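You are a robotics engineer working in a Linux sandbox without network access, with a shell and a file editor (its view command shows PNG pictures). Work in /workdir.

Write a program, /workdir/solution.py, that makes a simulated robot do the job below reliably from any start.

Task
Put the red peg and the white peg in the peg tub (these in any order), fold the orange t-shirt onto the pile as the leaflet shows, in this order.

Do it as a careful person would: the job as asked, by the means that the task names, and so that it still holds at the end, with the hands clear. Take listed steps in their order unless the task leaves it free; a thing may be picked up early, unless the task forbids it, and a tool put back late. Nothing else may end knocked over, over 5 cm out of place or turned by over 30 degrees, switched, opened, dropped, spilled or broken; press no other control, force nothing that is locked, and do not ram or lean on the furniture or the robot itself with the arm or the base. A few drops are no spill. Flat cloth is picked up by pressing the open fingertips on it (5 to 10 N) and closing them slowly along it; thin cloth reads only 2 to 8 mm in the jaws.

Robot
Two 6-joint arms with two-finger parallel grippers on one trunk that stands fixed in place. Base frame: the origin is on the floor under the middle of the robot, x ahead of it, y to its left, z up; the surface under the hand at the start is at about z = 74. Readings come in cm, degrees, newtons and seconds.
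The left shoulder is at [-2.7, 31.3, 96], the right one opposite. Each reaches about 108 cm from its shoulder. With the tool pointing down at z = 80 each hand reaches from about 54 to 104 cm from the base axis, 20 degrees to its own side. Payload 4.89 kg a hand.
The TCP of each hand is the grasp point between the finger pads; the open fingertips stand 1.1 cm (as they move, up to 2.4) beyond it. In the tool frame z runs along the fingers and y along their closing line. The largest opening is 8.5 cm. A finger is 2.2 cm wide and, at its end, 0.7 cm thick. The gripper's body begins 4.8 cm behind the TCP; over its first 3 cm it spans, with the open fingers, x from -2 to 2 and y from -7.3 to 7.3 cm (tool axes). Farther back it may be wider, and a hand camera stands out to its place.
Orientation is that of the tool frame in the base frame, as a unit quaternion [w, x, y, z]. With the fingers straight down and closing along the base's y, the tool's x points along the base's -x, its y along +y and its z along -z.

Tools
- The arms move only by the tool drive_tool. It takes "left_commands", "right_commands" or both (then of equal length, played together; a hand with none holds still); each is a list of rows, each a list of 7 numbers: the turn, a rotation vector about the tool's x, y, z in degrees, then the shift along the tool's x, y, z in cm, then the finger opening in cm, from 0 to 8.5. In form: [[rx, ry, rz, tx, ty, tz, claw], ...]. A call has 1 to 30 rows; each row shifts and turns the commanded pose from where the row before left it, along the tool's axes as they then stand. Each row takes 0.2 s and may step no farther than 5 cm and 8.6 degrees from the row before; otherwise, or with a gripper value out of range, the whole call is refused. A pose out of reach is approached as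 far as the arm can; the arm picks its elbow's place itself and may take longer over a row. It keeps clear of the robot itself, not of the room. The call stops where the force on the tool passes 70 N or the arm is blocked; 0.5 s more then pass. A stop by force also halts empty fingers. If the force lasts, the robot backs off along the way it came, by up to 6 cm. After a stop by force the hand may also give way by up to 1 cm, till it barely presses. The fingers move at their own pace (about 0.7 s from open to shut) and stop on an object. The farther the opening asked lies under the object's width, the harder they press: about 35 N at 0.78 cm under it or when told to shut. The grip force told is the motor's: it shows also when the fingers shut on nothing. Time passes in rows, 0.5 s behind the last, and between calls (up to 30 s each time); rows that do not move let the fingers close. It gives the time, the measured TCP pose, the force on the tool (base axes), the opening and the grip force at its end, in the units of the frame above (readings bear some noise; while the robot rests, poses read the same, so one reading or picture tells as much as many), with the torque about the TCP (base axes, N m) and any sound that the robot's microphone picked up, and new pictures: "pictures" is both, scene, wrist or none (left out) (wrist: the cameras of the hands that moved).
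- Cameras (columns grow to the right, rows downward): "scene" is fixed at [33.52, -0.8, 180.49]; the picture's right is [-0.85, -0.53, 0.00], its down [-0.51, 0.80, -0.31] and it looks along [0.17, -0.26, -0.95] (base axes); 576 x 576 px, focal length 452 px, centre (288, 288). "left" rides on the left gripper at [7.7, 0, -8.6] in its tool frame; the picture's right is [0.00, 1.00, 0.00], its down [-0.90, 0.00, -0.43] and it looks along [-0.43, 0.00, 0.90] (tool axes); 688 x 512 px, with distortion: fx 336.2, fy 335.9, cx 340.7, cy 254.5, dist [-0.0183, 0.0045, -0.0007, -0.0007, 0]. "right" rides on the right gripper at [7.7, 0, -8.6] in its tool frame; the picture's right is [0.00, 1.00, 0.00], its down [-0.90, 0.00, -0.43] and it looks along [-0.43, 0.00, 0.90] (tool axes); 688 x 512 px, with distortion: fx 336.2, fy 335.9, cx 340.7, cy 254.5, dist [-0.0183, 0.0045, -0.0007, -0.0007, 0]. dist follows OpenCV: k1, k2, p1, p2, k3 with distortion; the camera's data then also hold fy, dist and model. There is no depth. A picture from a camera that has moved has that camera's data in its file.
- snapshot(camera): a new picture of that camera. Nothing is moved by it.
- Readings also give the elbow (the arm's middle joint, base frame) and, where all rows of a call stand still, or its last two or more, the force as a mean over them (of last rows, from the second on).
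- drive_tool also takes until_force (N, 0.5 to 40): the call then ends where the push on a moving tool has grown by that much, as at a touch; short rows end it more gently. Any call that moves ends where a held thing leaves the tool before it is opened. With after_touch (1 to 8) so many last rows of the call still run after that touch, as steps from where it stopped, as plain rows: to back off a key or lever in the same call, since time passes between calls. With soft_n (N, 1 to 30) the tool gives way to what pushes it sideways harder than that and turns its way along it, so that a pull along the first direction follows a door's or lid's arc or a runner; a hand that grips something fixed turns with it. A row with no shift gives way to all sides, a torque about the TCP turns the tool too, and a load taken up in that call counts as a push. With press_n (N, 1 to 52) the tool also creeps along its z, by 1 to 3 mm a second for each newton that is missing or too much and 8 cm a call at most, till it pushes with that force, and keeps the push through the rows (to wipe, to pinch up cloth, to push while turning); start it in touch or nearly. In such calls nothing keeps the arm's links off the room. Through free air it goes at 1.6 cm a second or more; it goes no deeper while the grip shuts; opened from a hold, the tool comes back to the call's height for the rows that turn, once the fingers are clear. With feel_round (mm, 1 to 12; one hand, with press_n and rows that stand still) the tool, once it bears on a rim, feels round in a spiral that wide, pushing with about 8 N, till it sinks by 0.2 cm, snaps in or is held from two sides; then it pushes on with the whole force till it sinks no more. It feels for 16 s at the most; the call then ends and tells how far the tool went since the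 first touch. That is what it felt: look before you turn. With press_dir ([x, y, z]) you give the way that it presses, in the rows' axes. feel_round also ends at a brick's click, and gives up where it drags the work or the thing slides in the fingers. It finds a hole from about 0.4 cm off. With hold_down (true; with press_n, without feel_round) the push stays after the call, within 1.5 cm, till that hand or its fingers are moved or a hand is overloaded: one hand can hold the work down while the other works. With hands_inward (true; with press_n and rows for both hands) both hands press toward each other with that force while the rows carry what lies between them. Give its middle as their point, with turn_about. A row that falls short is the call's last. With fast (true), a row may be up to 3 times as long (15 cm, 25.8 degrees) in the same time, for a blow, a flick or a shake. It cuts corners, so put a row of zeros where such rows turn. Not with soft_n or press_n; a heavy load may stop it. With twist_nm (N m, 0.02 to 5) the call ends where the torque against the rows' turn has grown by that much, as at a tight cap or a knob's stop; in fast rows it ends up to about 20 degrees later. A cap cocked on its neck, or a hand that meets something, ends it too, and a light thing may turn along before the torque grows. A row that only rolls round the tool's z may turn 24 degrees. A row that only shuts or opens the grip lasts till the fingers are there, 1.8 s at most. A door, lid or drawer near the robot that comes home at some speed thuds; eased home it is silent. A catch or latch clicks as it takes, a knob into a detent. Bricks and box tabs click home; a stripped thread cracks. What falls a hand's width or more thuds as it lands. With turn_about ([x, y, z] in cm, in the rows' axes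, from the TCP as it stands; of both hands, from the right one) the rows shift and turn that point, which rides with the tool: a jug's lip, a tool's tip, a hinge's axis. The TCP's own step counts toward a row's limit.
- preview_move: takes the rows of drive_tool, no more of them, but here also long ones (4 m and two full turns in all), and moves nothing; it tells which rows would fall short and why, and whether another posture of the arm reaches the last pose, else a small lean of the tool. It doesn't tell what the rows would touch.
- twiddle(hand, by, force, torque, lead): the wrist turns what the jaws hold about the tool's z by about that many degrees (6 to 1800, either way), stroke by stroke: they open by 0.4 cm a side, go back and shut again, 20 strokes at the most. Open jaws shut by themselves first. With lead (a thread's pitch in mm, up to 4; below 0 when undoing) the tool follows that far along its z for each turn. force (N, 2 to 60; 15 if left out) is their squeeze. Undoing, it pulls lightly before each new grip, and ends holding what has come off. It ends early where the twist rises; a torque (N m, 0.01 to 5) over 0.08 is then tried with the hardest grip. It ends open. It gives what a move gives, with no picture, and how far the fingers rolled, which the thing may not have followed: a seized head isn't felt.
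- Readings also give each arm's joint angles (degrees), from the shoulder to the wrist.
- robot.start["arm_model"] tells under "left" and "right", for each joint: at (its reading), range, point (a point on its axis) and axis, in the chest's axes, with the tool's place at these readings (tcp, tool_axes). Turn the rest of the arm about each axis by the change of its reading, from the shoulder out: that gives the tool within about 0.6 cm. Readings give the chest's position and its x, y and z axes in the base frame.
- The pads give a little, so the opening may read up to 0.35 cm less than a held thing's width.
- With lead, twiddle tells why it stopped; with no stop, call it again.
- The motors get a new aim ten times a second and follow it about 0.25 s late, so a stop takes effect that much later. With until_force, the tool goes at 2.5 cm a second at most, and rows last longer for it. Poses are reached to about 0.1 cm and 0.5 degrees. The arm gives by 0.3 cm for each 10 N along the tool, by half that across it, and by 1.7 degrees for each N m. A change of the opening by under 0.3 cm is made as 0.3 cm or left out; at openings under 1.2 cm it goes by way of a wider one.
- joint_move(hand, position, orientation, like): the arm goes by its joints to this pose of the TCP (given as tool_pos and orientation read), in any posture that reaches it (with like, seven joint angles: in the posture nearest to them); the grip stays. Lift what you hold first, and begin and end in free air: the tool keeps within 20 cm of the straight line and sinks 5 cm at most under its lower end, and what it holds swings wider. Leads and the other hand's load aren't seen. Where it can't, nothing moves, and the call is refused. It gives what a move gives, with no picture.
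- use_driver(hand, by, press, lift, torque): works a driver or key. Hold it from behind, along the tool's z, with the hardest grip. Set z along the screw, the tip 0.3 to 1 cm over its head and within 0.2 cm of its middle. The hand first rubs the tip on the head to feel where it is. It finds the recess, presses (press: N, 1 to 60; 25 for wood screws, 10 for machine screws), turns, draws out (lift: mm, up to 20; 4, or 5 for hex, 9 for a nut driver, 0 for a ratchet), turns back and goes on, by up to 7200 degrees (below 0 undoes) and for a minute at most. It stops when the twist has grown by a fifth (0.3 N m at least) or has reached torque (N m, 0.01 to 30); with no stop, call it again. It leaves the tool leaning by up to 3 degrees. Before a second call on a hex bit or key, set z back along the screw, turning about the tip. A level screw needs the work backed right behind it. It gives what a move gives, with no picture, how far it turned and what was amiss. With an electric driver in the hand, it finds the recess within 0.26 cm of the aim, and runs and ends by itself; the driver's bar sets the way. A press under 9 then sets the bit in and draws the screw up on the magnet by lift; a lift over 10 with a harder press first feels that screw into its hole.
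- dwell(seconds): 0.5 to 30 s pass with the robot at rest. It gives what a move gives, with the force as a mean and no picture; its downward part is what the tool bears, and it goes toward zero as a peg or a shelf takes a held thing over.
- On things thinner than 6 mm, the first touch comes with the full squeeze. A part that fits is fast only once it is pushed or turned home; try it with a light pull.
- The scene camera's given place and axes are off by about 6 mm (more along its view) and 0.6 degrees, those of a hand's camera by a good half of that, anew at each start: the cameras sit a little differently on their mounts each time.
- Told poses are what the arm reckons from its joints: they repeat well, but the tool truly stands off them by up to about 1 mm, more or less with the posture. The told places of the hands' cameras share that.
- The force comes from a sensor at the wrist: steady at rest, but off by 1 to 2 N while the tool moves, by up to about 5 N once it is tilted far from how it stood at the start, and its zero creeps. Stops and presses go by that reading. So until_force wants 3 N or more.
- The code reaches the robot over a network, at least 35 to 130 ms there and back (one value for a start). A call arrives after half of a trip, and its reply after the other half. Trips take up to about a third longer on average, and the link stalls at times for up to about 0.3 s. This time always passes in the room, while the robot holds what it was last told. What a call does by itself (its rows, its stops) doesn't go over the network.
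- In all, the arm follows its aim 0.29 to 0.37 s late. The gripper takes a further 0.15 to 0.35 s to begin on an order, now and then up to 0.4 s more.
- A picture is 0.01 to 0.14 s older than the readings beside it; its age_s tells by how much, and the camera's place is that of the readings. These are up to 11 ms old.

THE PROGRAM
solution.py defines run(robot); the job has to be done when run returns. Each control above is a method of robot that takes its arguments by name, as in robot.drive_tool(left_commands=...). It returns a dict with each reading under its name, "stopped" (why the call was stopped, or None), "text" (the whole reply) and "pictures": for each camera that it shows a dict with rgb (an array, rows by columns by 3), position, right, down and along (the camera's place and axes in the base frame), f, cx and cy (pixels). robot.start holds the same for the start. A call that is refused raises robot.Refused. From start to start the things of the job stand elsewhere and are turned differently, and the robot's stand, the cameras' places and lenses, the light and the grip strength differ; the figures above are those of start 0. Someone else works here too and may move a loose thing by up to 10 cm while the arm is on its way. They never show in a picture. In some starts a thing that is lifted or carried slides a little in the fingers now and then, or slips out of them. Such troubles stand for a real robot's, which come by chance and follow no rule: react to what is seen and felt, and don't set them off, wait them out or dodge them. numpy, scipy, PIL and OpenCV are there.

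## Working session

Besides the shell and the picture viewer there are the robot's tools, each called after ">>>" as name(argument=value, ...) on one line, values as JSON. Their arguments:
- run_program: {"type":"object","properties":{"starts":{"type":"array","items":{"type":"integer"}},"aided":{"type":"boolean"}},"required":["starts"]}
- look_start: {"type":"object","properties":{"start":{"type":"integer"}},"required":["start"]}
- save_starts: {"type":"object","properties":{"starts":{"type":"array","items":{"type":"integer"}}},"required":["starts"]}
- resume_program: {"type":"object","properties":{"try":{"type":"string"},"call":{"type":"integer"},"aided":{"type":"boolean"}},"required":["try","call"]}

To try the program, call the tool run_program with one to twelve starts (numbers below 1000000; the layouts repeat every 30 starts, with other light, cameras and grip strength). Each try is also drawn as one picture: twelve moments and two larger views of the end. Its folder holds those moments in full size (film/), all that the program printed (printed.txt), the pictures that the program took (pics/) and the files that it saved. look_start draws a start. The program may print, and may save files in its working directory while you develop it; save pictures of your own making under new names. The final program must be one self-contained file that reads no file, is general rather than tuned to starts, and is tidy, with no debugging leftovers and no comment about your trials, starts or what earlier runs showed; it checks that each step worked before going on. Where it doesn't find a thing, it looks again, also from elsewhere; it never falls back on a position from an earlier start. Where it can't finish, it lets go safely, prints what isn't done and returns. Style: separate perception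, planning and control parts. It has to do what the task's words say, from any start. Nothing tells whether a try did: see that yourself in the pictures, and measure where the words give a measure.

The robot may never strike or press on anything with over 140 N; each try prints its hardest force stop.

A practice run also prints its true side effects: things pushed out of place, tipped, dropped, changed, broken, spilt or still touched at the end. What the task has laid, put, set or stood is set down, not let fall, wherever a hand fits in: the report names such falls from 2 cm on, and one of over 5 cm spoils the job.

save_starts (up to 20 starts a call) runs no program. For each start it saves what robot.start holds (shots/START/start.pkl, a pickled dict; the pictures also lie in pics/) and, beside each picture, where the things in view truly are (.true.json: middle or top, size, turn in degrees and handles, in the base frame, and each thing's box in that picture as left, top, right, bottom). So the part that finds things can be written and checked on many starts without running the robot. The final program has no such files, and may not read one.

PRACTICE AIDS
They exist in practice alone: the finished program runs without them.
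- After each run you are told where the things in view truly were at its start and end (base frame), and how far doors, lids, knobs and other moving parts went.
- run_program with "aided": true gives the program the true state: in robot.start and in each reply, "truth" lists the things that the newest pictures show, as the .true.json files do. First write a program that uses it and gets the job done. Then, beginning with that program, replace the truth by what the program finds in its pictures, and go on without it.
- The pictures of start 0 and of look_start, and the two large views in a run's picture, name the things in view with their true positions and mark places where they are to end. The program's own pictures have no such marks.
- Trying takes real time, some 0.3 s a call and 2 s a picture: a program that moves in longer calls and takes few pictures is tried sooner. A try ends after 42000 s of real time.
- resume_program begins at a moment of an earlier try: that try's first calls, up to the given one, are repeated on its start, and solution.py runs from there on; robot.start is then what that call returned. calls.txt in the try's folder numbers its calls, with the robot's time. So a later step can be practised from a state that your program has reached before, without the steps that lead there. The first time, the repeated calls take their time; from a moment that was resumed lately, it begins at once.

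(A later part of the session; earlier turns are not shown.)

```bash
cd /workdir; cat src/35_moves.py
```

```text
# ---------------------------------------------------------------- planning: the moves of the job
# Each function yields the ways to do one step. A hold on cloth leaves the point under its inner finger
# between the fingertips, so that is the point which a fold takes to its mirror image.

PEG_OPENING, PEG_CARRY = 4.2, 7.5
SLEEVE_SPAN, HEM_SPAN = 41.0, 28.0
# The hands' way in a swing, from their farthest place, with heights: a short one, and one with a backswing.
SHORT_SWING = [(-26, 46), (-13, 41), (0, 37), (0, 47), (0, 36), (0, 22), (-3, 10)]
LONG_SWING = [(0, 44), (-12, 41), (-24, 41), (-24, 48), (-12, 41), (0, 36), (0, 45), (0, 33), (0, 19), (-3, 9)]
LEAST_FLAP, MOST_BULGE = 4.0, 1.2


def peg_moves(peg, floor, tub, slot):
    """Takes a peg to one side of the tub (slot: 1 or -1) and lowers it."""
    hold = Hold(peg.origin, floor + 0.25, peg.angle + 90, PEG_OPENING, slack=0, hover=7)
    place = tub.frame.outer([0, 1.5 * slot])
    for hand, skew, tilt in product(HANDS, (0, 25, -25), (0, 14)):
        turn = wrap(tub.frame.angle + skew - peg.angle, 180)
        keys = [Key(point, height, by, wish=(tilt, 0), mode='level', steady=steady) for point, height, by, steady in
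                ((peg.origin, PEG_CARRY, 0, 25), (place, PEG_CARRY, turn, 25), (place, 1.2, turn, 30))]
        yield Move({hand: hold}, {'carry': {hand: keys[:2]}, 'lower': {hand: keys[2:]}},
                   Place(Frame(place, 0), 5, TUB_FLOOR), (abs(skew) + tilt) / 4)


def abreast(line, span, path, turn, **how):
    """Keys for both hands, a span apart across a frame's first axis; path: places along it, with heights."""
    return {hand: [Key(line.outer([along, SIDE[hand] * span / 2]), height, turn, **how) for along, height in path]
            for hand in HANDS}


def inner_point(hold):
    return hold.point - hold.opening / 2 * towards(hold.closing)


def sleeve_holds(points):
    ends = sleeve_ends(points)
    across = heading(ends[0] - ends[1])
    grips = [end + 2.7 * unit(points[np.linalg.norm(points - end, axis=1) < 4].mean(0) - end) for end in ends]
    return {hand: Hold(grip, 1.0, across + 90, 4.0, slack=90, hover=13) for hand, grip in zip(HANDS, grips)}, across


def sleeve_moves(points, middle):
    """Lifts the heap by the sleeves that stick out of it, spreads them and lays it with the hem nearest."""
    holds, across = sleeve_holds(points)
    turn = wrap(90 - across)
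    for end, aside in ((24, 0), (20, 0), (20, 2), (17, 2)):
        line = Frame(np.array([0, middle - aside]), 0)
        lift = abreast(line, 34, [(end - 14, 38)], turn)
        for hand, hold in holds.items():
            lift[hand].insert(0, Key(hold.point + 2 * SIDE[hand] * towards(across), 14))
        lay = abreast(line, SLEEVE_SPAN, [(4, 36), (5.5, 29), (0.75 * end + 1.5, 14.5)], turn)
        for hand, keys in abreast(line, SLEEVE_SPAN - 2 * aside, [(end, 1.5)], turn).items():
            lay[hand] += keys
        spread = abreast(line, SLEEVE_SPAN + 4, [(end - 14, 38)], turn, steady=30)
        yield Move(holds, {'lift': lift, 'spread': spread, 'lay': lay}, Place(line.moved([end - 6, 0]), 26, 0.8),
                   24 - end + 2 * aside)


def fetch_moves(points, middle):
    """Drags the heap by one sleeve to where both hands reach it well."""
    holds, _ = sleeve_holds(points)
    goal = np.array([13, middle - 3])
    for hand in HANDS:
        hold = holds['right']
        keys = [Key(hold.point, 5), Key(hold.point + goal - points.mean(0), 5),
                Key(hold.point + goal - points.mean(0), 1.5)]
        yield Move({hand: hold}, {'lay': {hand: keys}}, Place(Frame(goal, 0), 20, 0.8))


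def hem_moves(points, middle, hem):
    """Lifts the shirt by the corners of its hem, swings it out and draws it back flat, with the hem at a = hem."""
    corners = [extreme(points, (-1, 0.7 * SIDE[hand])) for hand in HANDS]
    edge = Frame(0, heading(corners[0] - corners[1]) - 90)
    holds = {hand: Hold(np.maximum(corner + edge.outer([0.9, -1.4 * SIDE[hand]]), [1.8, -np.inf]), 0.7,
                        edge.angle + 180, 2.2) for hand, corner in zip(HANDS, corners)}
    line, turn = Frame(np.array([0, middle]), 0), -wrap(edge.angle)
    for far, path, penalty in ((25, SHORT_SWING, 0), (23, SHORT_SWING, 5), (20, LONG_SWING, 8), (18, LONG_SWING, 18),
                               (16, LONG_SWING, 40)):
        ahead = line.moved([far, 0])
        lift = abreast(line, HEM_SPAN, [(12, 44)], turn)
        for hand, hold in holds.items():
            lift[hand].insert(0, Key(hold.point + edge.outer([5, 0]), 14))
        legs = {'lift': lift, 'back': abreast(ahead, HEM_SPAN, path[:1], turn),
                'swing': abreast(ahead, HEM_SPAN, path[1:], turn, steady=100, fast=True),
                'lay': abreast(line, HEM_SPAN, [((far - 3 + hem) / 2, 5), (hem + 1, 1.2)], turn)}
        yield Move(holds, legs, Place(line.moved([hem + 20, 0]), 28, 0.4), penalty)


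def flap_keys(crease, start, goal, high, end, pull=0.0):
    """Keys that take a held point over a crease, given as a frame on it that heads the way of the fold.
    With a pull, the cloth is first dragged so far the other way, and the crease with it."""
    start, goal = start - [pull, 0], goal - [pull, 0]
    lean = -25 * towards(crease.angle)
    keys = []
    if pull:
        keys += [Key(crease.outer(start + [pull + 1.5, 0]), 5, wish=-lean / 3, steady=2),
                 Key(crease.outer(start + [0.69 * high - 1 - V.get('more', 2.4) * (abs(wrap(crease.angle)) > 45), 0]), 1.25 * high, steady=2)]
    for angle in np.radians([50, 90, 130, 180][bool(pull):]):
        part = (1 - np.cos(angle)) / 2
        keys.append(Key(crease.outer(start + part * (goal - start)), 0.8 + part * (end - 0.8) + high * np.sin(angle),
                        0, part, -lean * np.cos(angle), steady=2))
    return keys


def wiped(keys, way):
    """For each hand, the key at which the opened fingers have stroked the end of the cloth flat."""
    return {hand: [replace(keys[hand][-1], point=keys[hand][-1].point + way, steady=30)] for hand in keys}


def flap_places(shirt, side, half_width):
    """Where a flap that still lies out can be taken: lists of places at the sleeve and at the hem, the best first."""
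    tip = extreme(shirt.points[shirt.points[:, 0] > 20], (0, side))[0]
    hem = np.clip(extreme(shirt.points, (-1, 0.7 * side))[0], 0, 4) + 2.2
    stations = {'sleeve': [tip - back for back in V.get('places', (0, 3, 6, 10)) if tip - back > 18], 'hem': [hem]}
    places = {part: [np.array([along, side * edge]) for along, edge in zip(alongs, shirt.edge(side, alongs))
                     if edge > half_width + LEAST_FLAP] for part, alongs in stations.items()}
    return {part: group for part, group in places.items() if group}


def side_moves(shirt, side, half_width, body, pull, alone=True):
    """Folds one side and its sleeve in; body is half the width of the flat shirt. A hand alone does one part."""
    groups = flap_places(shirt, side, half_width)
    crease = Frame(shirt.frame.outer([0, side * half_width]), shirt.frame.angle - 90 * side)
    choices = [(list(groups), 0)]
    if len(groups) > 1 and alone:
        choices += [([V.get('first', 'sleeve')], 60), (['hem'], 200)]
    for (parts, penalty), order in product(choices, (HANDS, HANDS[::-1])):
        drawn = pull if len(parts) > 1 else 0
        for places in product(*(enumerate(groups[part]) for part in parts)):
            holds, keys = {}, {}
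            for hand, part, (_, place) in zip(order, parts, places):
                holds[hand] = Hold(shirt.frame.outer(place - [0, 0.8 * side]), 0.7, crease.angle + 180, 3.4, tilt=5)
                start = crease.local(inner_point(holds[hand]))
                flat = start if part == 'sleeve' else crease.local(shirt.frame.outer([2.2, side * (body - 2.5)]))
                goal = flat * [-1, 1] + [-0.4 if len(parts) > 1 else V.get('over', (1.0, 0.6))[part == 'hem'], 0]
                keys[hand] = flap_keys(crease, start, goal, max(6 if drawn else 2.5, -0.62 * start[0]),
                                       2.0 if part == 'sleeve' else 1.6, drawn)
            yield Move(holds, {'lay': keys, 'wipe': wiped(keys, 3 * towards(crease.angle))},
                       Place(shirt.middle.moved(-drawn * towards(crease.angle)), 27, 0.5),
                       penalty + 12 * sum(rank for rank, _ in places))


def bulge(shirt, side, half_width):
    """Where a folded side stands out most beyond its crease, and by how much."""
    stations = np.arange(1, shirt.length - 4)
    over = np.convolve(np.nan_to_num(shirt.edge(side, stations) - half_width), np.ones(5) / 5, 'valid')
    return float(np.average(stations[2:-2], weights=np.exp(8 * (over - over.max())))), float(over.max())


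def tuck_moves(shirt, side, half_width):
    """Draws the top layer of a flap inward where its crease bulges."""
    along, over = bulge(shirt, side, half_width)
    way = towards(shirt.frame.angle - 90 * side)
    hold = Hold(shirt.frame.outer([along, side * (half_width + over - 2.0)]), 1.2, heading(-way), 2.6, slack=30)
    keys = [Key(hold.point + over * way, 2.4, steady=10), Key(hold.point + (2 * over - 0.3) * way, 1.2, steady=10)]
    for hand in HANDS:
        yield Move({hand: hold}, {'lay': {hand: keys}, 'wipe': wiped({hand: keys}, 2 * way)}, Place(shirt.middle, 27, 0.5))


def hem_up_moves(shirt, length, goal):
    """Folds the hem up to the collar, so that the packet is so long, and draws its fold to a = goal.
    The hem is laid a little to the right, since turning the packet over shifts it."""
    crease = Frame(shirt.frame.outer([shirt.length - length, 0]), shirt.frame.angle)
    wanted, way = max(0.0, crease.origin[0] - goal), towards(crease.angle)
    holds = {}
    for hand in HANDS:
        place = shirt.frame.outer(shirt.corner(SIDE[hand]) + [0.8, -2.0 * SIDE[hand]])
        holds[hand] = Hold(np.maximum(place, [0.3, -np.inf]), 1.0, crease.angle + 180, 3.4, slack=30, tilt=5,
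                           scoop=V.get('upscoop', 1))
    starts = {hand: crease.local(inner_point(hold)) for hand, hold in holds.items()}
    for pull in (wanted, 0.7 * wanted, 0):
        keys = {hand: flap_keys(crease, start, start * [-1, 1] - [0.5, V.get('pre', 1.3)], 9 + 0.35 * pull, 2.6, pull)
                for hand, start in starts.items()}
        yield Move(holds, {'lay': keys, 'wipe': wiped(keys, 3.5 * way)},
                   Place(crease.moved((length / 2 - pull) * way), 18, 1.2), 2 * (wanted - pull))


def edge_hold(packet, facing, station, floor, skew=0.0):
    """A hold astride the edge of the packet that faces some way, at a station along it from the packet's middle."""
    frame = Frame(packet.middle.origin, packet.frame.angle + facing)
    edge = extents(frame.local(packet.frame.outer(packet.points)), 1, [station])[1, 0]
    opening, tilt = V.get('open', 4.6) / np.cos(np.radians(skew)), V.get('tilt', 14) - abs(skew) / 5
    inner = frame.outer([edge - V.get('inset', 3.2), station])
    return Hold(inner + opening / 2 * towards(frame.angle + skew), floor + 0.6 + (opening / 2 + 0.7) * np.sin(np.radians(tilt)),
                frame.angle + skew, opening, slack=10, tilt=tilt, scoop=V.get('scoop', 0))


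def page_keys(packet, hold, skew, goal, floor, lean, s):
    """Keys that turn the packet over about its right edge and draw it on till its middle is at the goal."""
    along, grip = packet.middle.local(inner_point(hold))
    grip *= s
    radius, turn = grip + packet.width / 2, wrap(goal.angle - packet.frame.angle)
    home, path, apex = packet.middle, [], V.get('apex', 15)
    at = lambda frame, across: frame.outer([along, s * across])
    if s < 0:
        home = goal.moved(-(packet.width + 4) * towards(goal.angle + 90))
        path += [(at(packet.middle, grip), 5, 0, 0), (at(packet.middle, grip + 4), floor + 3.5, 0, 0),
                 (at(home, grip - 2.5), floor + 3.5, turn, 0.1)]
    hinge = max(s * goal.local(at(home, grip - radius))[1], radius - grip + 1)
    path += [(at(home, grip - radius * (1 - np.cos(angle))), 1 + (apex - 1) * np.sin(angle), turn * (s < 0), flip)
             for angle, flip in zip(np.radians([35, 65, 90]), (0.2, 0.35, 0.5))][s < 0:]
    path += [(at(goal, hinge), apex, turn, 0.5), (at(goal, hinge - 0.42 * radius), apex - 1, turn, 0.65),
             (at(goal, 4.5 - grip), floor + 6.5, turn, 0.9), (at(goal, -grip), floor + 1.9, turn, 1)]
    left = s * towards(goal.angle + 90)
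    return [Key(point, height, by - 2 * skew * flip, flip,
                (flip * (hold.tilt + lean) - hold.tilt) * towards(hold.closing + by - 2 * skew * flip),
                *(('free', 8) if skew and flip <= 0.5 else ('level', 25)))
            for point, height, by, flip in path]


def turn_moves(packet, pile):
    """Turns the packet over like a page, by its left edge, and draws it onto the pile or, if out of reach, toward it."""
    s = V.get('side', 1)
    left = s * towards(pile.frame.angle + 90)
    near, far = packet.length / 2 - 3, 6 - packet.length / 2
    grips = [({first: (near, 0), second: (far, 0)}, 0) for first, second in (HANDS, HANDS[::-1])]
    if s > 0:
        grips += [({'left': (near, 0), 'right': (far + 0.5, skew)}, -skew / 2) for skew in (-25, -45)]
    grips += [({hand: (packet.length / 2 - 8, 0)}, 200) for hand in HANDS]
    for (grip, penalty), (short, lean) in product(grips, ((0, 5), (0, -15), (0, -30), (8, -20), (14, -38))):
        goal = pile.frame.moved((short - V.get('beyond', 1.2)) * left)
        holds = {hand: edge_hold(packet, 90 * s, s * station, 0, skew) for hand, (station, skew) in grip.items()}
        keys = {hand: page_keys(packet, holds[hand], grip[hand][1], goal, pile.height, lean if hand == 'left' else 5, s)
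                for hand in grip}
        yield Move(holds, {'lay': keys, 'wipe': wiped(keys, (-1 if short else -4) * left)}, Place(goal, 18, pile.height + 1.3),
                   penalty + 0.7 * (5 - lean) + (30 + short) * (short > 0))


def misfit(packet, pile):
    """How far a corner of the packet would move at most in being squared on the pile."""
    corners = np.array([[1, 1], [1, -1], [-1, -1], [-1, 1]]) * pile.half
    return float(np.linalg.norm(packet.middle.outer(corners) - pile.frame.outer(corners), axis=1).max())


def shift_moves(packet, pile):
    """Draws the packet square onto the pile, by the edge that leads the way."""
    facing = 90 * round(heading(packet.middle.local(pile.frame.origin)) / 90)
    stations = np.array([packet.length / 2 - 3, 6 - packet.length / 2]) * np.sign(facing) if facing % 180 else (6, -6)
    grips = [(dict(zip(order, stations)), 0) for order in (HANDS, HANDS[::-1])]
    for grip, penalty in grips + [({hand: np.mean(stations) / 2}, 40) for hand in HANDS]:
        holds = {hand: edge_hold(packet, facing, station, pile.height) for hand, station in grip.items()}
        turn, keys = wrap(pile.frame.angle - packet.frame.angle), {}
        for hand, hold in holds.items():
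            goal = pile.frame.outer(packet.middle.local(inner_point(hold))) + 0.6 * towards(hold.closing)
            keys[hand] = [Key(point, pile.height + height, by, wish=-lean * towards(hold.closing), mode='level', steady=25)
                          for point, height, by, lean in (((3 * hold.point + goal) / 4, 2.6, turn / 4, 20), (goal, 1.7, turn, 20))]
        yield Move(holds, {'lay': keys, 'wipe': wiped(keys, 4 * towards(pile.frame.angle + facing))},
                   Place(pile.frame, 18, pile.height + 1.3), penalty)


def faults(packet, pile):
    """In what the packet on the pile isn't neat."""
    points = pile.frame.local(packet.frame.outer(packet.points))
    low, high = points.min(0), points.max(0)
    checks = {'its size is not that of the pile': np.abs(high - low - 2 * pile.half).max() > 2.5,
              'its edges are off those of the pile': np.abs([low + pile.half, high - pile.half]).max() > 2.5,
              'it is not square': len(points) * PIXEL ** 2 < 0.8 * np.prod(high - low)}
    return [fault for fault, found in checks.items() if found]
```

```bash
cd /workdir; cat src/50_job.py; cat dev/lib.py
```

```text
# ---------------------------------------------------------------- control: the job

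# The gap between the arms and how far outward an idle one rests, tried in this order.
CAUTION = ((2.5, 40), (4.0, 15), (5.5, 65))
LEAFLET = Box(Frame(np.array([70., 25.]), 0), np.array([15., 32.]), 27)
PACE = {'lift': {}, 'back': {'step': 3, 'rest': 4}, 'swing': {'fast': True}, 'lay': {'step': 3.5},
        'wipe': {'step': 1.5}}


class Job:
    def __init__(self, robot):
        self.hands = Hands(robot)
        self.arms = {hand: Arm(hand, self.hands.frame) for hand in HANDS}
        self.boxes = {}
        self.pile_place = self.place = self.middle = None

    # ---- moving and looking

    def checked(self, search, legs_of):
        """What search finds with the least caution that the robot's preview accepts, else the first it finds."""
        first = None
        for gap, outward in CAUTION:
            found = search(Router(self.arms, list(self.boxes.values()), gap, outward), self.hands.spots())
            if found and self.hands.can_follow(legs_of(found)):
                return found
            first = first or found
            if not first and outward == CAUTION[1][1]:
                break
        return first

    def go(self, goals):
        """Takes the empty hands to goals, or to rest. Tells whether there was a way."""
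        legs = self.checked(lambda router, start: router.travel(start, goals), lambda legs: legs)
        if legs:
            self.hands.follow(legs['travel'], opening=dict.fromkeys(goals, 8.5))
        return bool(legs)

    def approach(self, moves):
        """Plans the best of the moves and takes the hands over its holds."""
        moves = list(moves)
        plan = self.checked(lambda router, start: router.best_plan(start, moves), lambda plan: plan.legs)
        if plan is None:
            raise Trouble('it is out of reach')
        self.hands.follow(plan.legs['travel'], opening={hand: hold.opening for hand, hold in plan.move.holds.items()})
        return plan

    def view(self, centre, radius, height, hands=HANDS):
        """A picture of a disc by a hand's camera, or None."""
        hands = sorted(hands, key=lambda hand: self.arms[hand].distance(centre))
        for hand, spot in Router(self.arms, [], *CAUTION[0]).viewpoints(hands, np.asarray(centre), radius, height):
            if self.go({hand: spot}):
                return self.hands.picture(hand)
        return None

    def look(self, name, find, centre, radius, height=0.0, hands=HANDS):
        """What find makes of a picture of a disc; failing that, of pictures from farther off and from either side."""
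        for wider, eyes in ((0, hands), (6, hands[:1]), (6, hands[-1:]), (14, hands)):
            picture = self.view(centre, radius + wider, height, eyes)
            found = None if picture is None else find(picture)
            if found is not None:
                return found
        raise Trouble(f'the {name} was not found')

    @staticmethod
    def repeat(name, look, done, act, tries):
        """Looks and acts in turn till the step is seen to be done, or so many times; gives what was seen last."""
        TAG[0] = name
        seen = look()
        for _ in range(tries):
            if done(seen):
                break
            try:
                act(seen)
            except Trouble as trouble:
                print(f'{name}: {trouble}')
            seen = look()
        return seen

    def until(self, name, look, done, act, tries):
        """The same for a step without which the job can't go on."""
        seen = self.repeat(name, look, done, act, tries)
        if not done(seen):
            raise Trouble(f'{name} did not work')
        return seen

    # ---- the table

    def set_frame(self, inner):
        """Works from now on in a frame that is given in the present one."""
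        frame = Frame(self.hands.frame.outer(inner.origin), self.hands.frame.angle + inner.angle)
        self.pile_place = inner.local(self.pile_place)
        self.place = self.place._replace(frame=Frame(inner.local(self.place.frame.origin), 0))
        self.hands.set_frame(frame)
        self.arms = {hand: Arm(hand, frame) for hand in HANDS}

    def survey(self):
        for outward in (40, 65, 15):
            self.go({hand: arm.rest(outward) for hand, arm in self.arms.items()})
            layout = find_layout(self.hands.picture('scene'))
            if layout:
                break
        else:
            raise Trouble('the pile and the shirt were not found')
        self.pile_place, heap, frame = layout
        self.place = Place(Frame(heap, 0), 20, 0.8)
        self.set_frame(frame)
        self.boxes = {'leaflet': LEAFLET, 'heap': Box(self.place.frame, np.array([3.5, 3.5]), 10)}
        about = self.pile_place[0] + np.array([-4.5, 4.5])
        self.set_frame(self.look('edge of the table',
                                 lambda picture: table_frame(picture, self.pile_place, 0, 4, about), (8, 5), 26))
        self.see_pile()

    def see_pile(self):
        pile = self.look('pile', lambda picture: find_pile(picture, self.pile_place), self.pile_place, 16, PILE_HEIGHT)
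        self.boxes['pile'], self.pile_place = pile, pile.frame.origin
        return pile

    def see_tub(self):
        """The tub, and the colours of the pegs that are in it."""
        def find(picture):
            tub = find_tub(picture, near)
            return tub and (tub, [colour for colour in PEGS if peg_in_tub(picture, colour, tub)])

        if 'tub' in self.boxes:
            near = self.boxes['tub'].frame.origin
        else:
            near = self.pile_place + [22, 0]
            near = self.look('tub', find, near, 22, TUB_HEIGHT)[0].frame.origin
        self.boxes['tub'], pegs = self.look('tub', find, near, 11, TUB_HEIGHT)
        return self.boxes['tub'], pegs

    # ---- the pegs

    def see_peg(self, colour):
        """A peg's frame and the height of what it lies on: the pile or, if it has left that, the table."""
        pile, tub = self.boxes['pile'], self.boxes['tub']
        round_pile = [pile.frame.outer(place) for place in ((16, 0), (0, 14), (0, -14), (16, 16), (16, -16))]
        for centre, radius in [(pile.frame.origin, 13), *((place, 15) for place in round_pile), (pile.frame.origin, 18)]:
            picture = self.view(centre, radius, PILE_HEIGHT)
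            for floor in (PILE_HEIGHT, 0.0) if picture else ():
                peg = find_peg(picture, colour, centre, radius, floor)
                if peg and (pile.distance(peg.origin) == 0) == (floor > 0) and tub.distance(peg.origin) > 0:
                    return peg, floor
        raise Trouble(f'the {colour} peg was not found')

    def move_peg(self, colour, tub):
        peg, floor = self.see_peg(colour)
        plan = self.approach(peg_moves(peg, floor, tub, PEGS[colour]))
        (hand,), legs = plan.move.holds, plan.legs
        opening = PEG_OPENING
        try:
            self.hands.follow(legs['down'], until_force=5)
            there = find_peg(self.hands.picture(hand), colour, peg.origin, 1.5, floor, peg.angle + np.array([-8, 0, 8]))
            if there is None or self.hands.spots()[hand][2] > floor + 1.0:
                raise Trouble('the peg is not between the fingers')
            self.hands.grip({hand: [0.8] * 3})
            if not 1.1 < self.hands.width(hand) < 2.3:
                raise Trouble('the fingers did not get the peg')
            self.carry_peg(hand, legs, tub)
            opening = self.hands.width(hand) + 0.9
        finally:
            self.hands.let_go([hand], opening, 9)

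    def carry_peg(self, hand, legs, tub):
        """Lowers the peg into the tub; if the tub isn't there any more, back to where it was taken."""
        self.hands.follow(legs['carry'])
        shift = tub_shift(self.hands.picture(hand), tub)
        if shift is None or np.linalg.norm(shift) < 2:
            self.hands.follow(legs['lower'], until_force=5)
            if self.hands.spots()[hand][2] < 2.8:
                return
        self.hands.follow({hand: legs['carry'][hand][::-1]})
        self.hands.follow(legs['down'], until_force=5)
        raise Trouble('the way into the tub is not free')

    def stow_pegs(self):
        def move_next(seen):
            tub, stowed = seen
            self.move_peg(next(colour for colour in PEGS if colour not in stowed), tub)

        self.until('stowing the pegs', self.see_tub, lambda seen: len(seen[1]) == len(PEGS), move_next, 9)

    # ---- the shirt

    def see_shirt(self, hands=HANDS):
        """The points that the shirt covers."""
        frame, radius, height = self.place
        return self.look('shirt', lambda picture: find_shirt(picture, frame.origin, height), frame.origin, radius,
                         height, hands)

    def measure(self, straight, guide=None):
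        return Outline(self.see_shirt(), self.place.frame.angle, straight, guide)

    def handle(self, moves):
        """Pinches the cloth, does the best of the moves and lets go; after trouble, where it took hold."""
        plan = self.approach(moves)
        holds, legs = plan.move.holds, {name: leg for name, leg in plan.legs.items() if name != 'travel'}
        self.hands.follow(legs['down'], step=3.1)
        try:
            if not self.hands.pinch(holds):
                raise Trouble('the fingers did not get the cloth')
            for name in plan.move.legs:
                if name == 'spread':
                    self.spread(legs)
                else:
                    if name == 'wipe':
                        self.hands.grip({hand: [2.5] * 2 for hand in holds})
                    self.hands.follow(legs[name], **PACE[name])
            self.place = plan.move.result
        except Trouble:
            self.hands.retrace(list(legs.values()))
            raise
        finally:
            self.hands.let_go(holds, 3.6, 7)

    def spread(self, legs):
        """Parts the hands till the cloth is taut, and makes them keep a little less than that span."""
        self.hands.follow(legs['spread'], until_force=3.5)
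        spots = self.hands.spots()
        more = min(2.0, spots['left'][1] - spots['right'][1] - 1 - SLEEVE_SPAN)
        legs['lay'] = {hand: legs['lay'][hand] + [0, SIDE[hand] * more / 2, 0, 0, 0, 0] for hand in HANDS}

    def open_heap(self):
        def see():
            if 'heap' not in self.boxes:
                return self.see_shirt()
            return common(*(self.see_shirt((hand,)) for hand in HANDS))

        def lift(points):
            self.boxes['heap'] = replace(self.boxes.get('heap', heap), frame=Frame(points.mean(0), 0))
            self.handle([*sleeve_moves(points, self.middle),
                         *(replace(move, penalty=60) for move in fetch_moves(points, self.middle))])
            del self.boxes['heap']

        heap = self.boxes['heap']
        self.until('spreading the sleeves', see, lambda points: np.ptp(points[:, 1]) > 35, lift, 4)
        self.boxes.pop('heap', None)

    def lay_flat(self):
        def is_flat(points):
            try:
                return Outline(points, 0, 22.5).lies_open()
            except Trouble:
                return False

        reach = min(arm.distance((36, self.middle + 10)) for arm in self.arms.values())
        hem = np.interp(reach, [100, 108], [3.5, 2.2])
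        points = self.until('laying the shirt flat', self.see_shirt, is_flat,
                            lambda points: self.handle(hem_moves(points, self.middle, hem)), 3)
        return Outline(points, 0, 22.5)

    def fold_side(self, side, half_width, body, guide, pull=0.0):
        """Folds one side in, going by the other side, which lies so far to the left of the middle line."""
        def see():
            return self.measure(22.5, guide)

        self.until('folding a side in', see, lambda shirt: not flap_places(shirt, side, half_width),
                   lambda shirt: self.handle(side_moves(shirt, side, half_width, body, pull)), 4)
        return self.repeat('tucking a side in', see, lambda shirt: bulge(shirt, side, half_width)[1] < V.get('bulge', MOST_BULGE),
                           lambda shirt: self.handle(tuck_moves(shirt, side, half_width)), 2)

    def fold_sides(self, shirt):
        """The right side first; if the left one is out of reach of both hands, the shirt is drawn over in that fold."""
        half_width, body = self.boxes['pile'].half[1] - 0.25, shirt.width / 2
        router = Router(self.arms, list(self.boxes.values()), *CAUTION[0])
        plan = router.best_plan(self.hands.spots(), side_moves(shirt, 1, half_width, body, 0, alone=False))
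        room = shirt.frame.origin[1] - half_width - self.left_of_things() - V.get('gap', 2.5)
        pull = room if room > 3 and (plan is None or plan.cost > 30 or V.get('pull')) else 0
        shirt = self.fold_side(-1, half_width, body, body, pull)
        folded = np.nanmedian(shirt.edge(-1, np.arange(3, 22.5)))
        self.fold_side(1, np.clip(2 * half_width - folded, half_width - 0.9, half_width + 0.4), body, -folded)

    def left_of_things(self):
        return max(self.boxes['pile'].corners[:, 1].max(), self.boxes['tub'].corners[:, 1].max() - 1.8)

    def fold_hem(self):
        pile = self.boxes['pile']
        length, goal = 2 * pile.half[0] - V.get('short', 0.7), pile.frame.origin[0] - pile.half[0] + 1
        self.until('folding the hem up', lambda: self.measure(35), lambda shirt: shirt.length < length + 5,
                   lambda shirt: self.handle(hem_up_moves(shirt, length, goal)), 3)

    def see_packet(self):
        """The outline of the folded shirt, and whether it lies face up."""
        frame, radius, height = self.place
        points, face_up = self.look('shirt', lambda picture: find_packet(picture, frame.origin, height), frame.origin,
                                    radius, height)
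        return Outline(points, frame.angle, 19), face_up

    def stack(self):
        pile = self.see_pile()
        self.until('turning the shirt over', self.see_packet, lambda seen: seen[1],
                   lambda seen: self.handle(turn_moves(seen[0], pile)), 3)
        packet = self.repeat('squaring the shirt', lambda: self.see_packet()[0], lambda packet: misfit(packet, pile) < V.get('misfit', 1.8),
                             lambda packet: self.handle(shift_moves(packet, pile)), V.get('shifts', 2))
        if faults(packet, pile):
            raise Trouble('the shirt is folded, but ' + ' and '.join(faults(packet, pile)))

    def fold_shirt(self):
        self.see_pile()
        self.middle = max(self.left_of_things() + 24.8, self.arms['left'].base[1] - V.get('mid', 64))
        self.open_heap()
        self.fold_sides(self.lay_flat())
        self.fold_hem()
        self.stack()


PEGS = {'white': -1, 'red': 1}


def run(robot):
    job = Job(robot)
    to_do = {'put the pegs in the tub': job.stow_pegs, 'fold the shirt onto the pile': job.fold_shirt}
    try:
        job.survey()
        for name, step in list(to_do.items()):
            step()
            del to_do[name]
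    except Trouble as trouble:
        print(f'Not done: {"; ".join(to_do)} ({trouble}).')
    try:
        job.go({})
    except Trouble as trouble:
        print(f'The hands could not be drawn back ({trouble}).')
import sys,pickle,glob,os,numpy as np,cv2
sys.path.insert(0,'/workdir/dev')
src=''.join(open(f).read() for f in sorted(glob.glob('/workdir/src/[1-3]*.py')))
exec(compile(src,'src','exec'))
def load(f): return pickle.load(open(f,'rb'))
def pk(run,start,pat): return sorted(glob.glob(f'/workdir/runs/{run:03d}_start{start}/p???_{pat}.pkl'))
def top(f,centre=None,half=30,h=.4,px=8,truth=True):
    "ortho picture, a up, b left"
    p=load(f); T=p.get('truth',{}).get('orange t-shirt')
    if centre is None: centre=(23,25)
    global PIXEL; old=PIXEL; PIXEL=1/px
    v=TopView(dict(p,on_hand=False),centre,half,h); PIXEL=old
    im=np.uint8(np.clip(v.rgb*v.seen[...,None],0,1)*255).copy()
    P=lambda q:(int((centre[1]+half-q[1])*px),int((centre[0]+half-q[0])*px))
    for k in range(-100,150,10):
        x,y=P((k,k)); cv2.line(im,(x,0),(x,5),(255,255,255)); cv2.line(im,(0,y),(5,y),(255,255,255))
        cv2.putText(im,str(k),(6,y+4),0,.3,(255,255,255)); cv2.putText(im,str(k),(x-6,14),0,.3,(255,255,255))
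    if T and truth:
        for c,col in zip(T['own_corners']+[T['neck']],[(255,0,255),(0,0,255),(0,160,0),(0,255,255),(255,255,255)]): cv2.circle(im,P(c),2,col,-1)
    return im
def label(im,t):
    im=im.copy(); cv2.putText(im,t,(3,im.shape[0]-5),0,.45,(0,0,0),3); cv2.putText(im,t,(3,im.shape[0]-5),0,.45,(255,255,0),1); return im
def sheet(ims,cols,out='/tmp/s.png',size=None):
    if size: ims=[cv2.resize(i,size,interpolation=cv2.INTER_AREA) for i in ims]
    H,W=max(i.shape[0] for i in ims),max(i.shape[1] for i in ims); rows=-(-len(ims)//cols); S=np.zeros((rows*H,cols*W,3),np.uint8)
    for k,i in enumerate(ims): S[k//cols*H:k//cols*H+i.shape[0],k%cols*W:k%cols*W+i.shape[1]]=i
    cv2.imwrite(out,S[...,::-1])
def name(f): return f.split('_start')[1].split('/')[0]+' '+os.path.basename(f)[1:-4]
def starts(run): return sorted(int(d.split('start')[1]) for d in glob.glob(f'/workdir/runs/{run:03d}_start*'))
def stage(run,pat,cols=4,S=None,**k): sheet([label(top(f,**k),name(f)) for s in S or starts(run) for f in pk(run,s,pat)],cols)
def raw(files,cols=4,size=(430,320),crop=None):
    ims=[]
    for f in files:
        im=load(f)['rgb']
        if crop: im=im[crop[1]:crop[3],crop[0]:crop[2]]
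        ims.append(label(cv2.resize(im,size,interpolation=cv2.INTER_AREA),name(f)))
    sheet(ims,cols)
def story(run,S,pats=('s1_*','s2_*','s3_*','s4_*','spin_*','s5_*'),px=3,cols=None,half=33,centre=(21,15),out='/tmp/s.png'):
    "one row per start: every overview picture in which the shirt has changed"
    rows=[]
    for s in S:
        fs=sorted(f for p in pats for f in pk(run,s,p)); row=[]; last=None
        for f in fs:
            p=load(f); T=p['truth'].get('orange t-shirt')
            if T is None: continue
            key=np.round(np.array(T['own_corners']),0)
            if last is not None and np.abs(key-last).max()<1.5: row.pop()
            last=key; row.append(label(top(f,centre=centre,half=half,px=px,h=.5 if T['centre'][2]<3 else 5),name(f).replace('_left','').replace('_right','')))
        rows.append(row)
    n=cols or max(map(len,rows)); ims=[]
    for r in rows: ims+=r+[np.zeros_like(rows[0][0])]*(-len(r)%n)
    sheet(ims,n,out)
```

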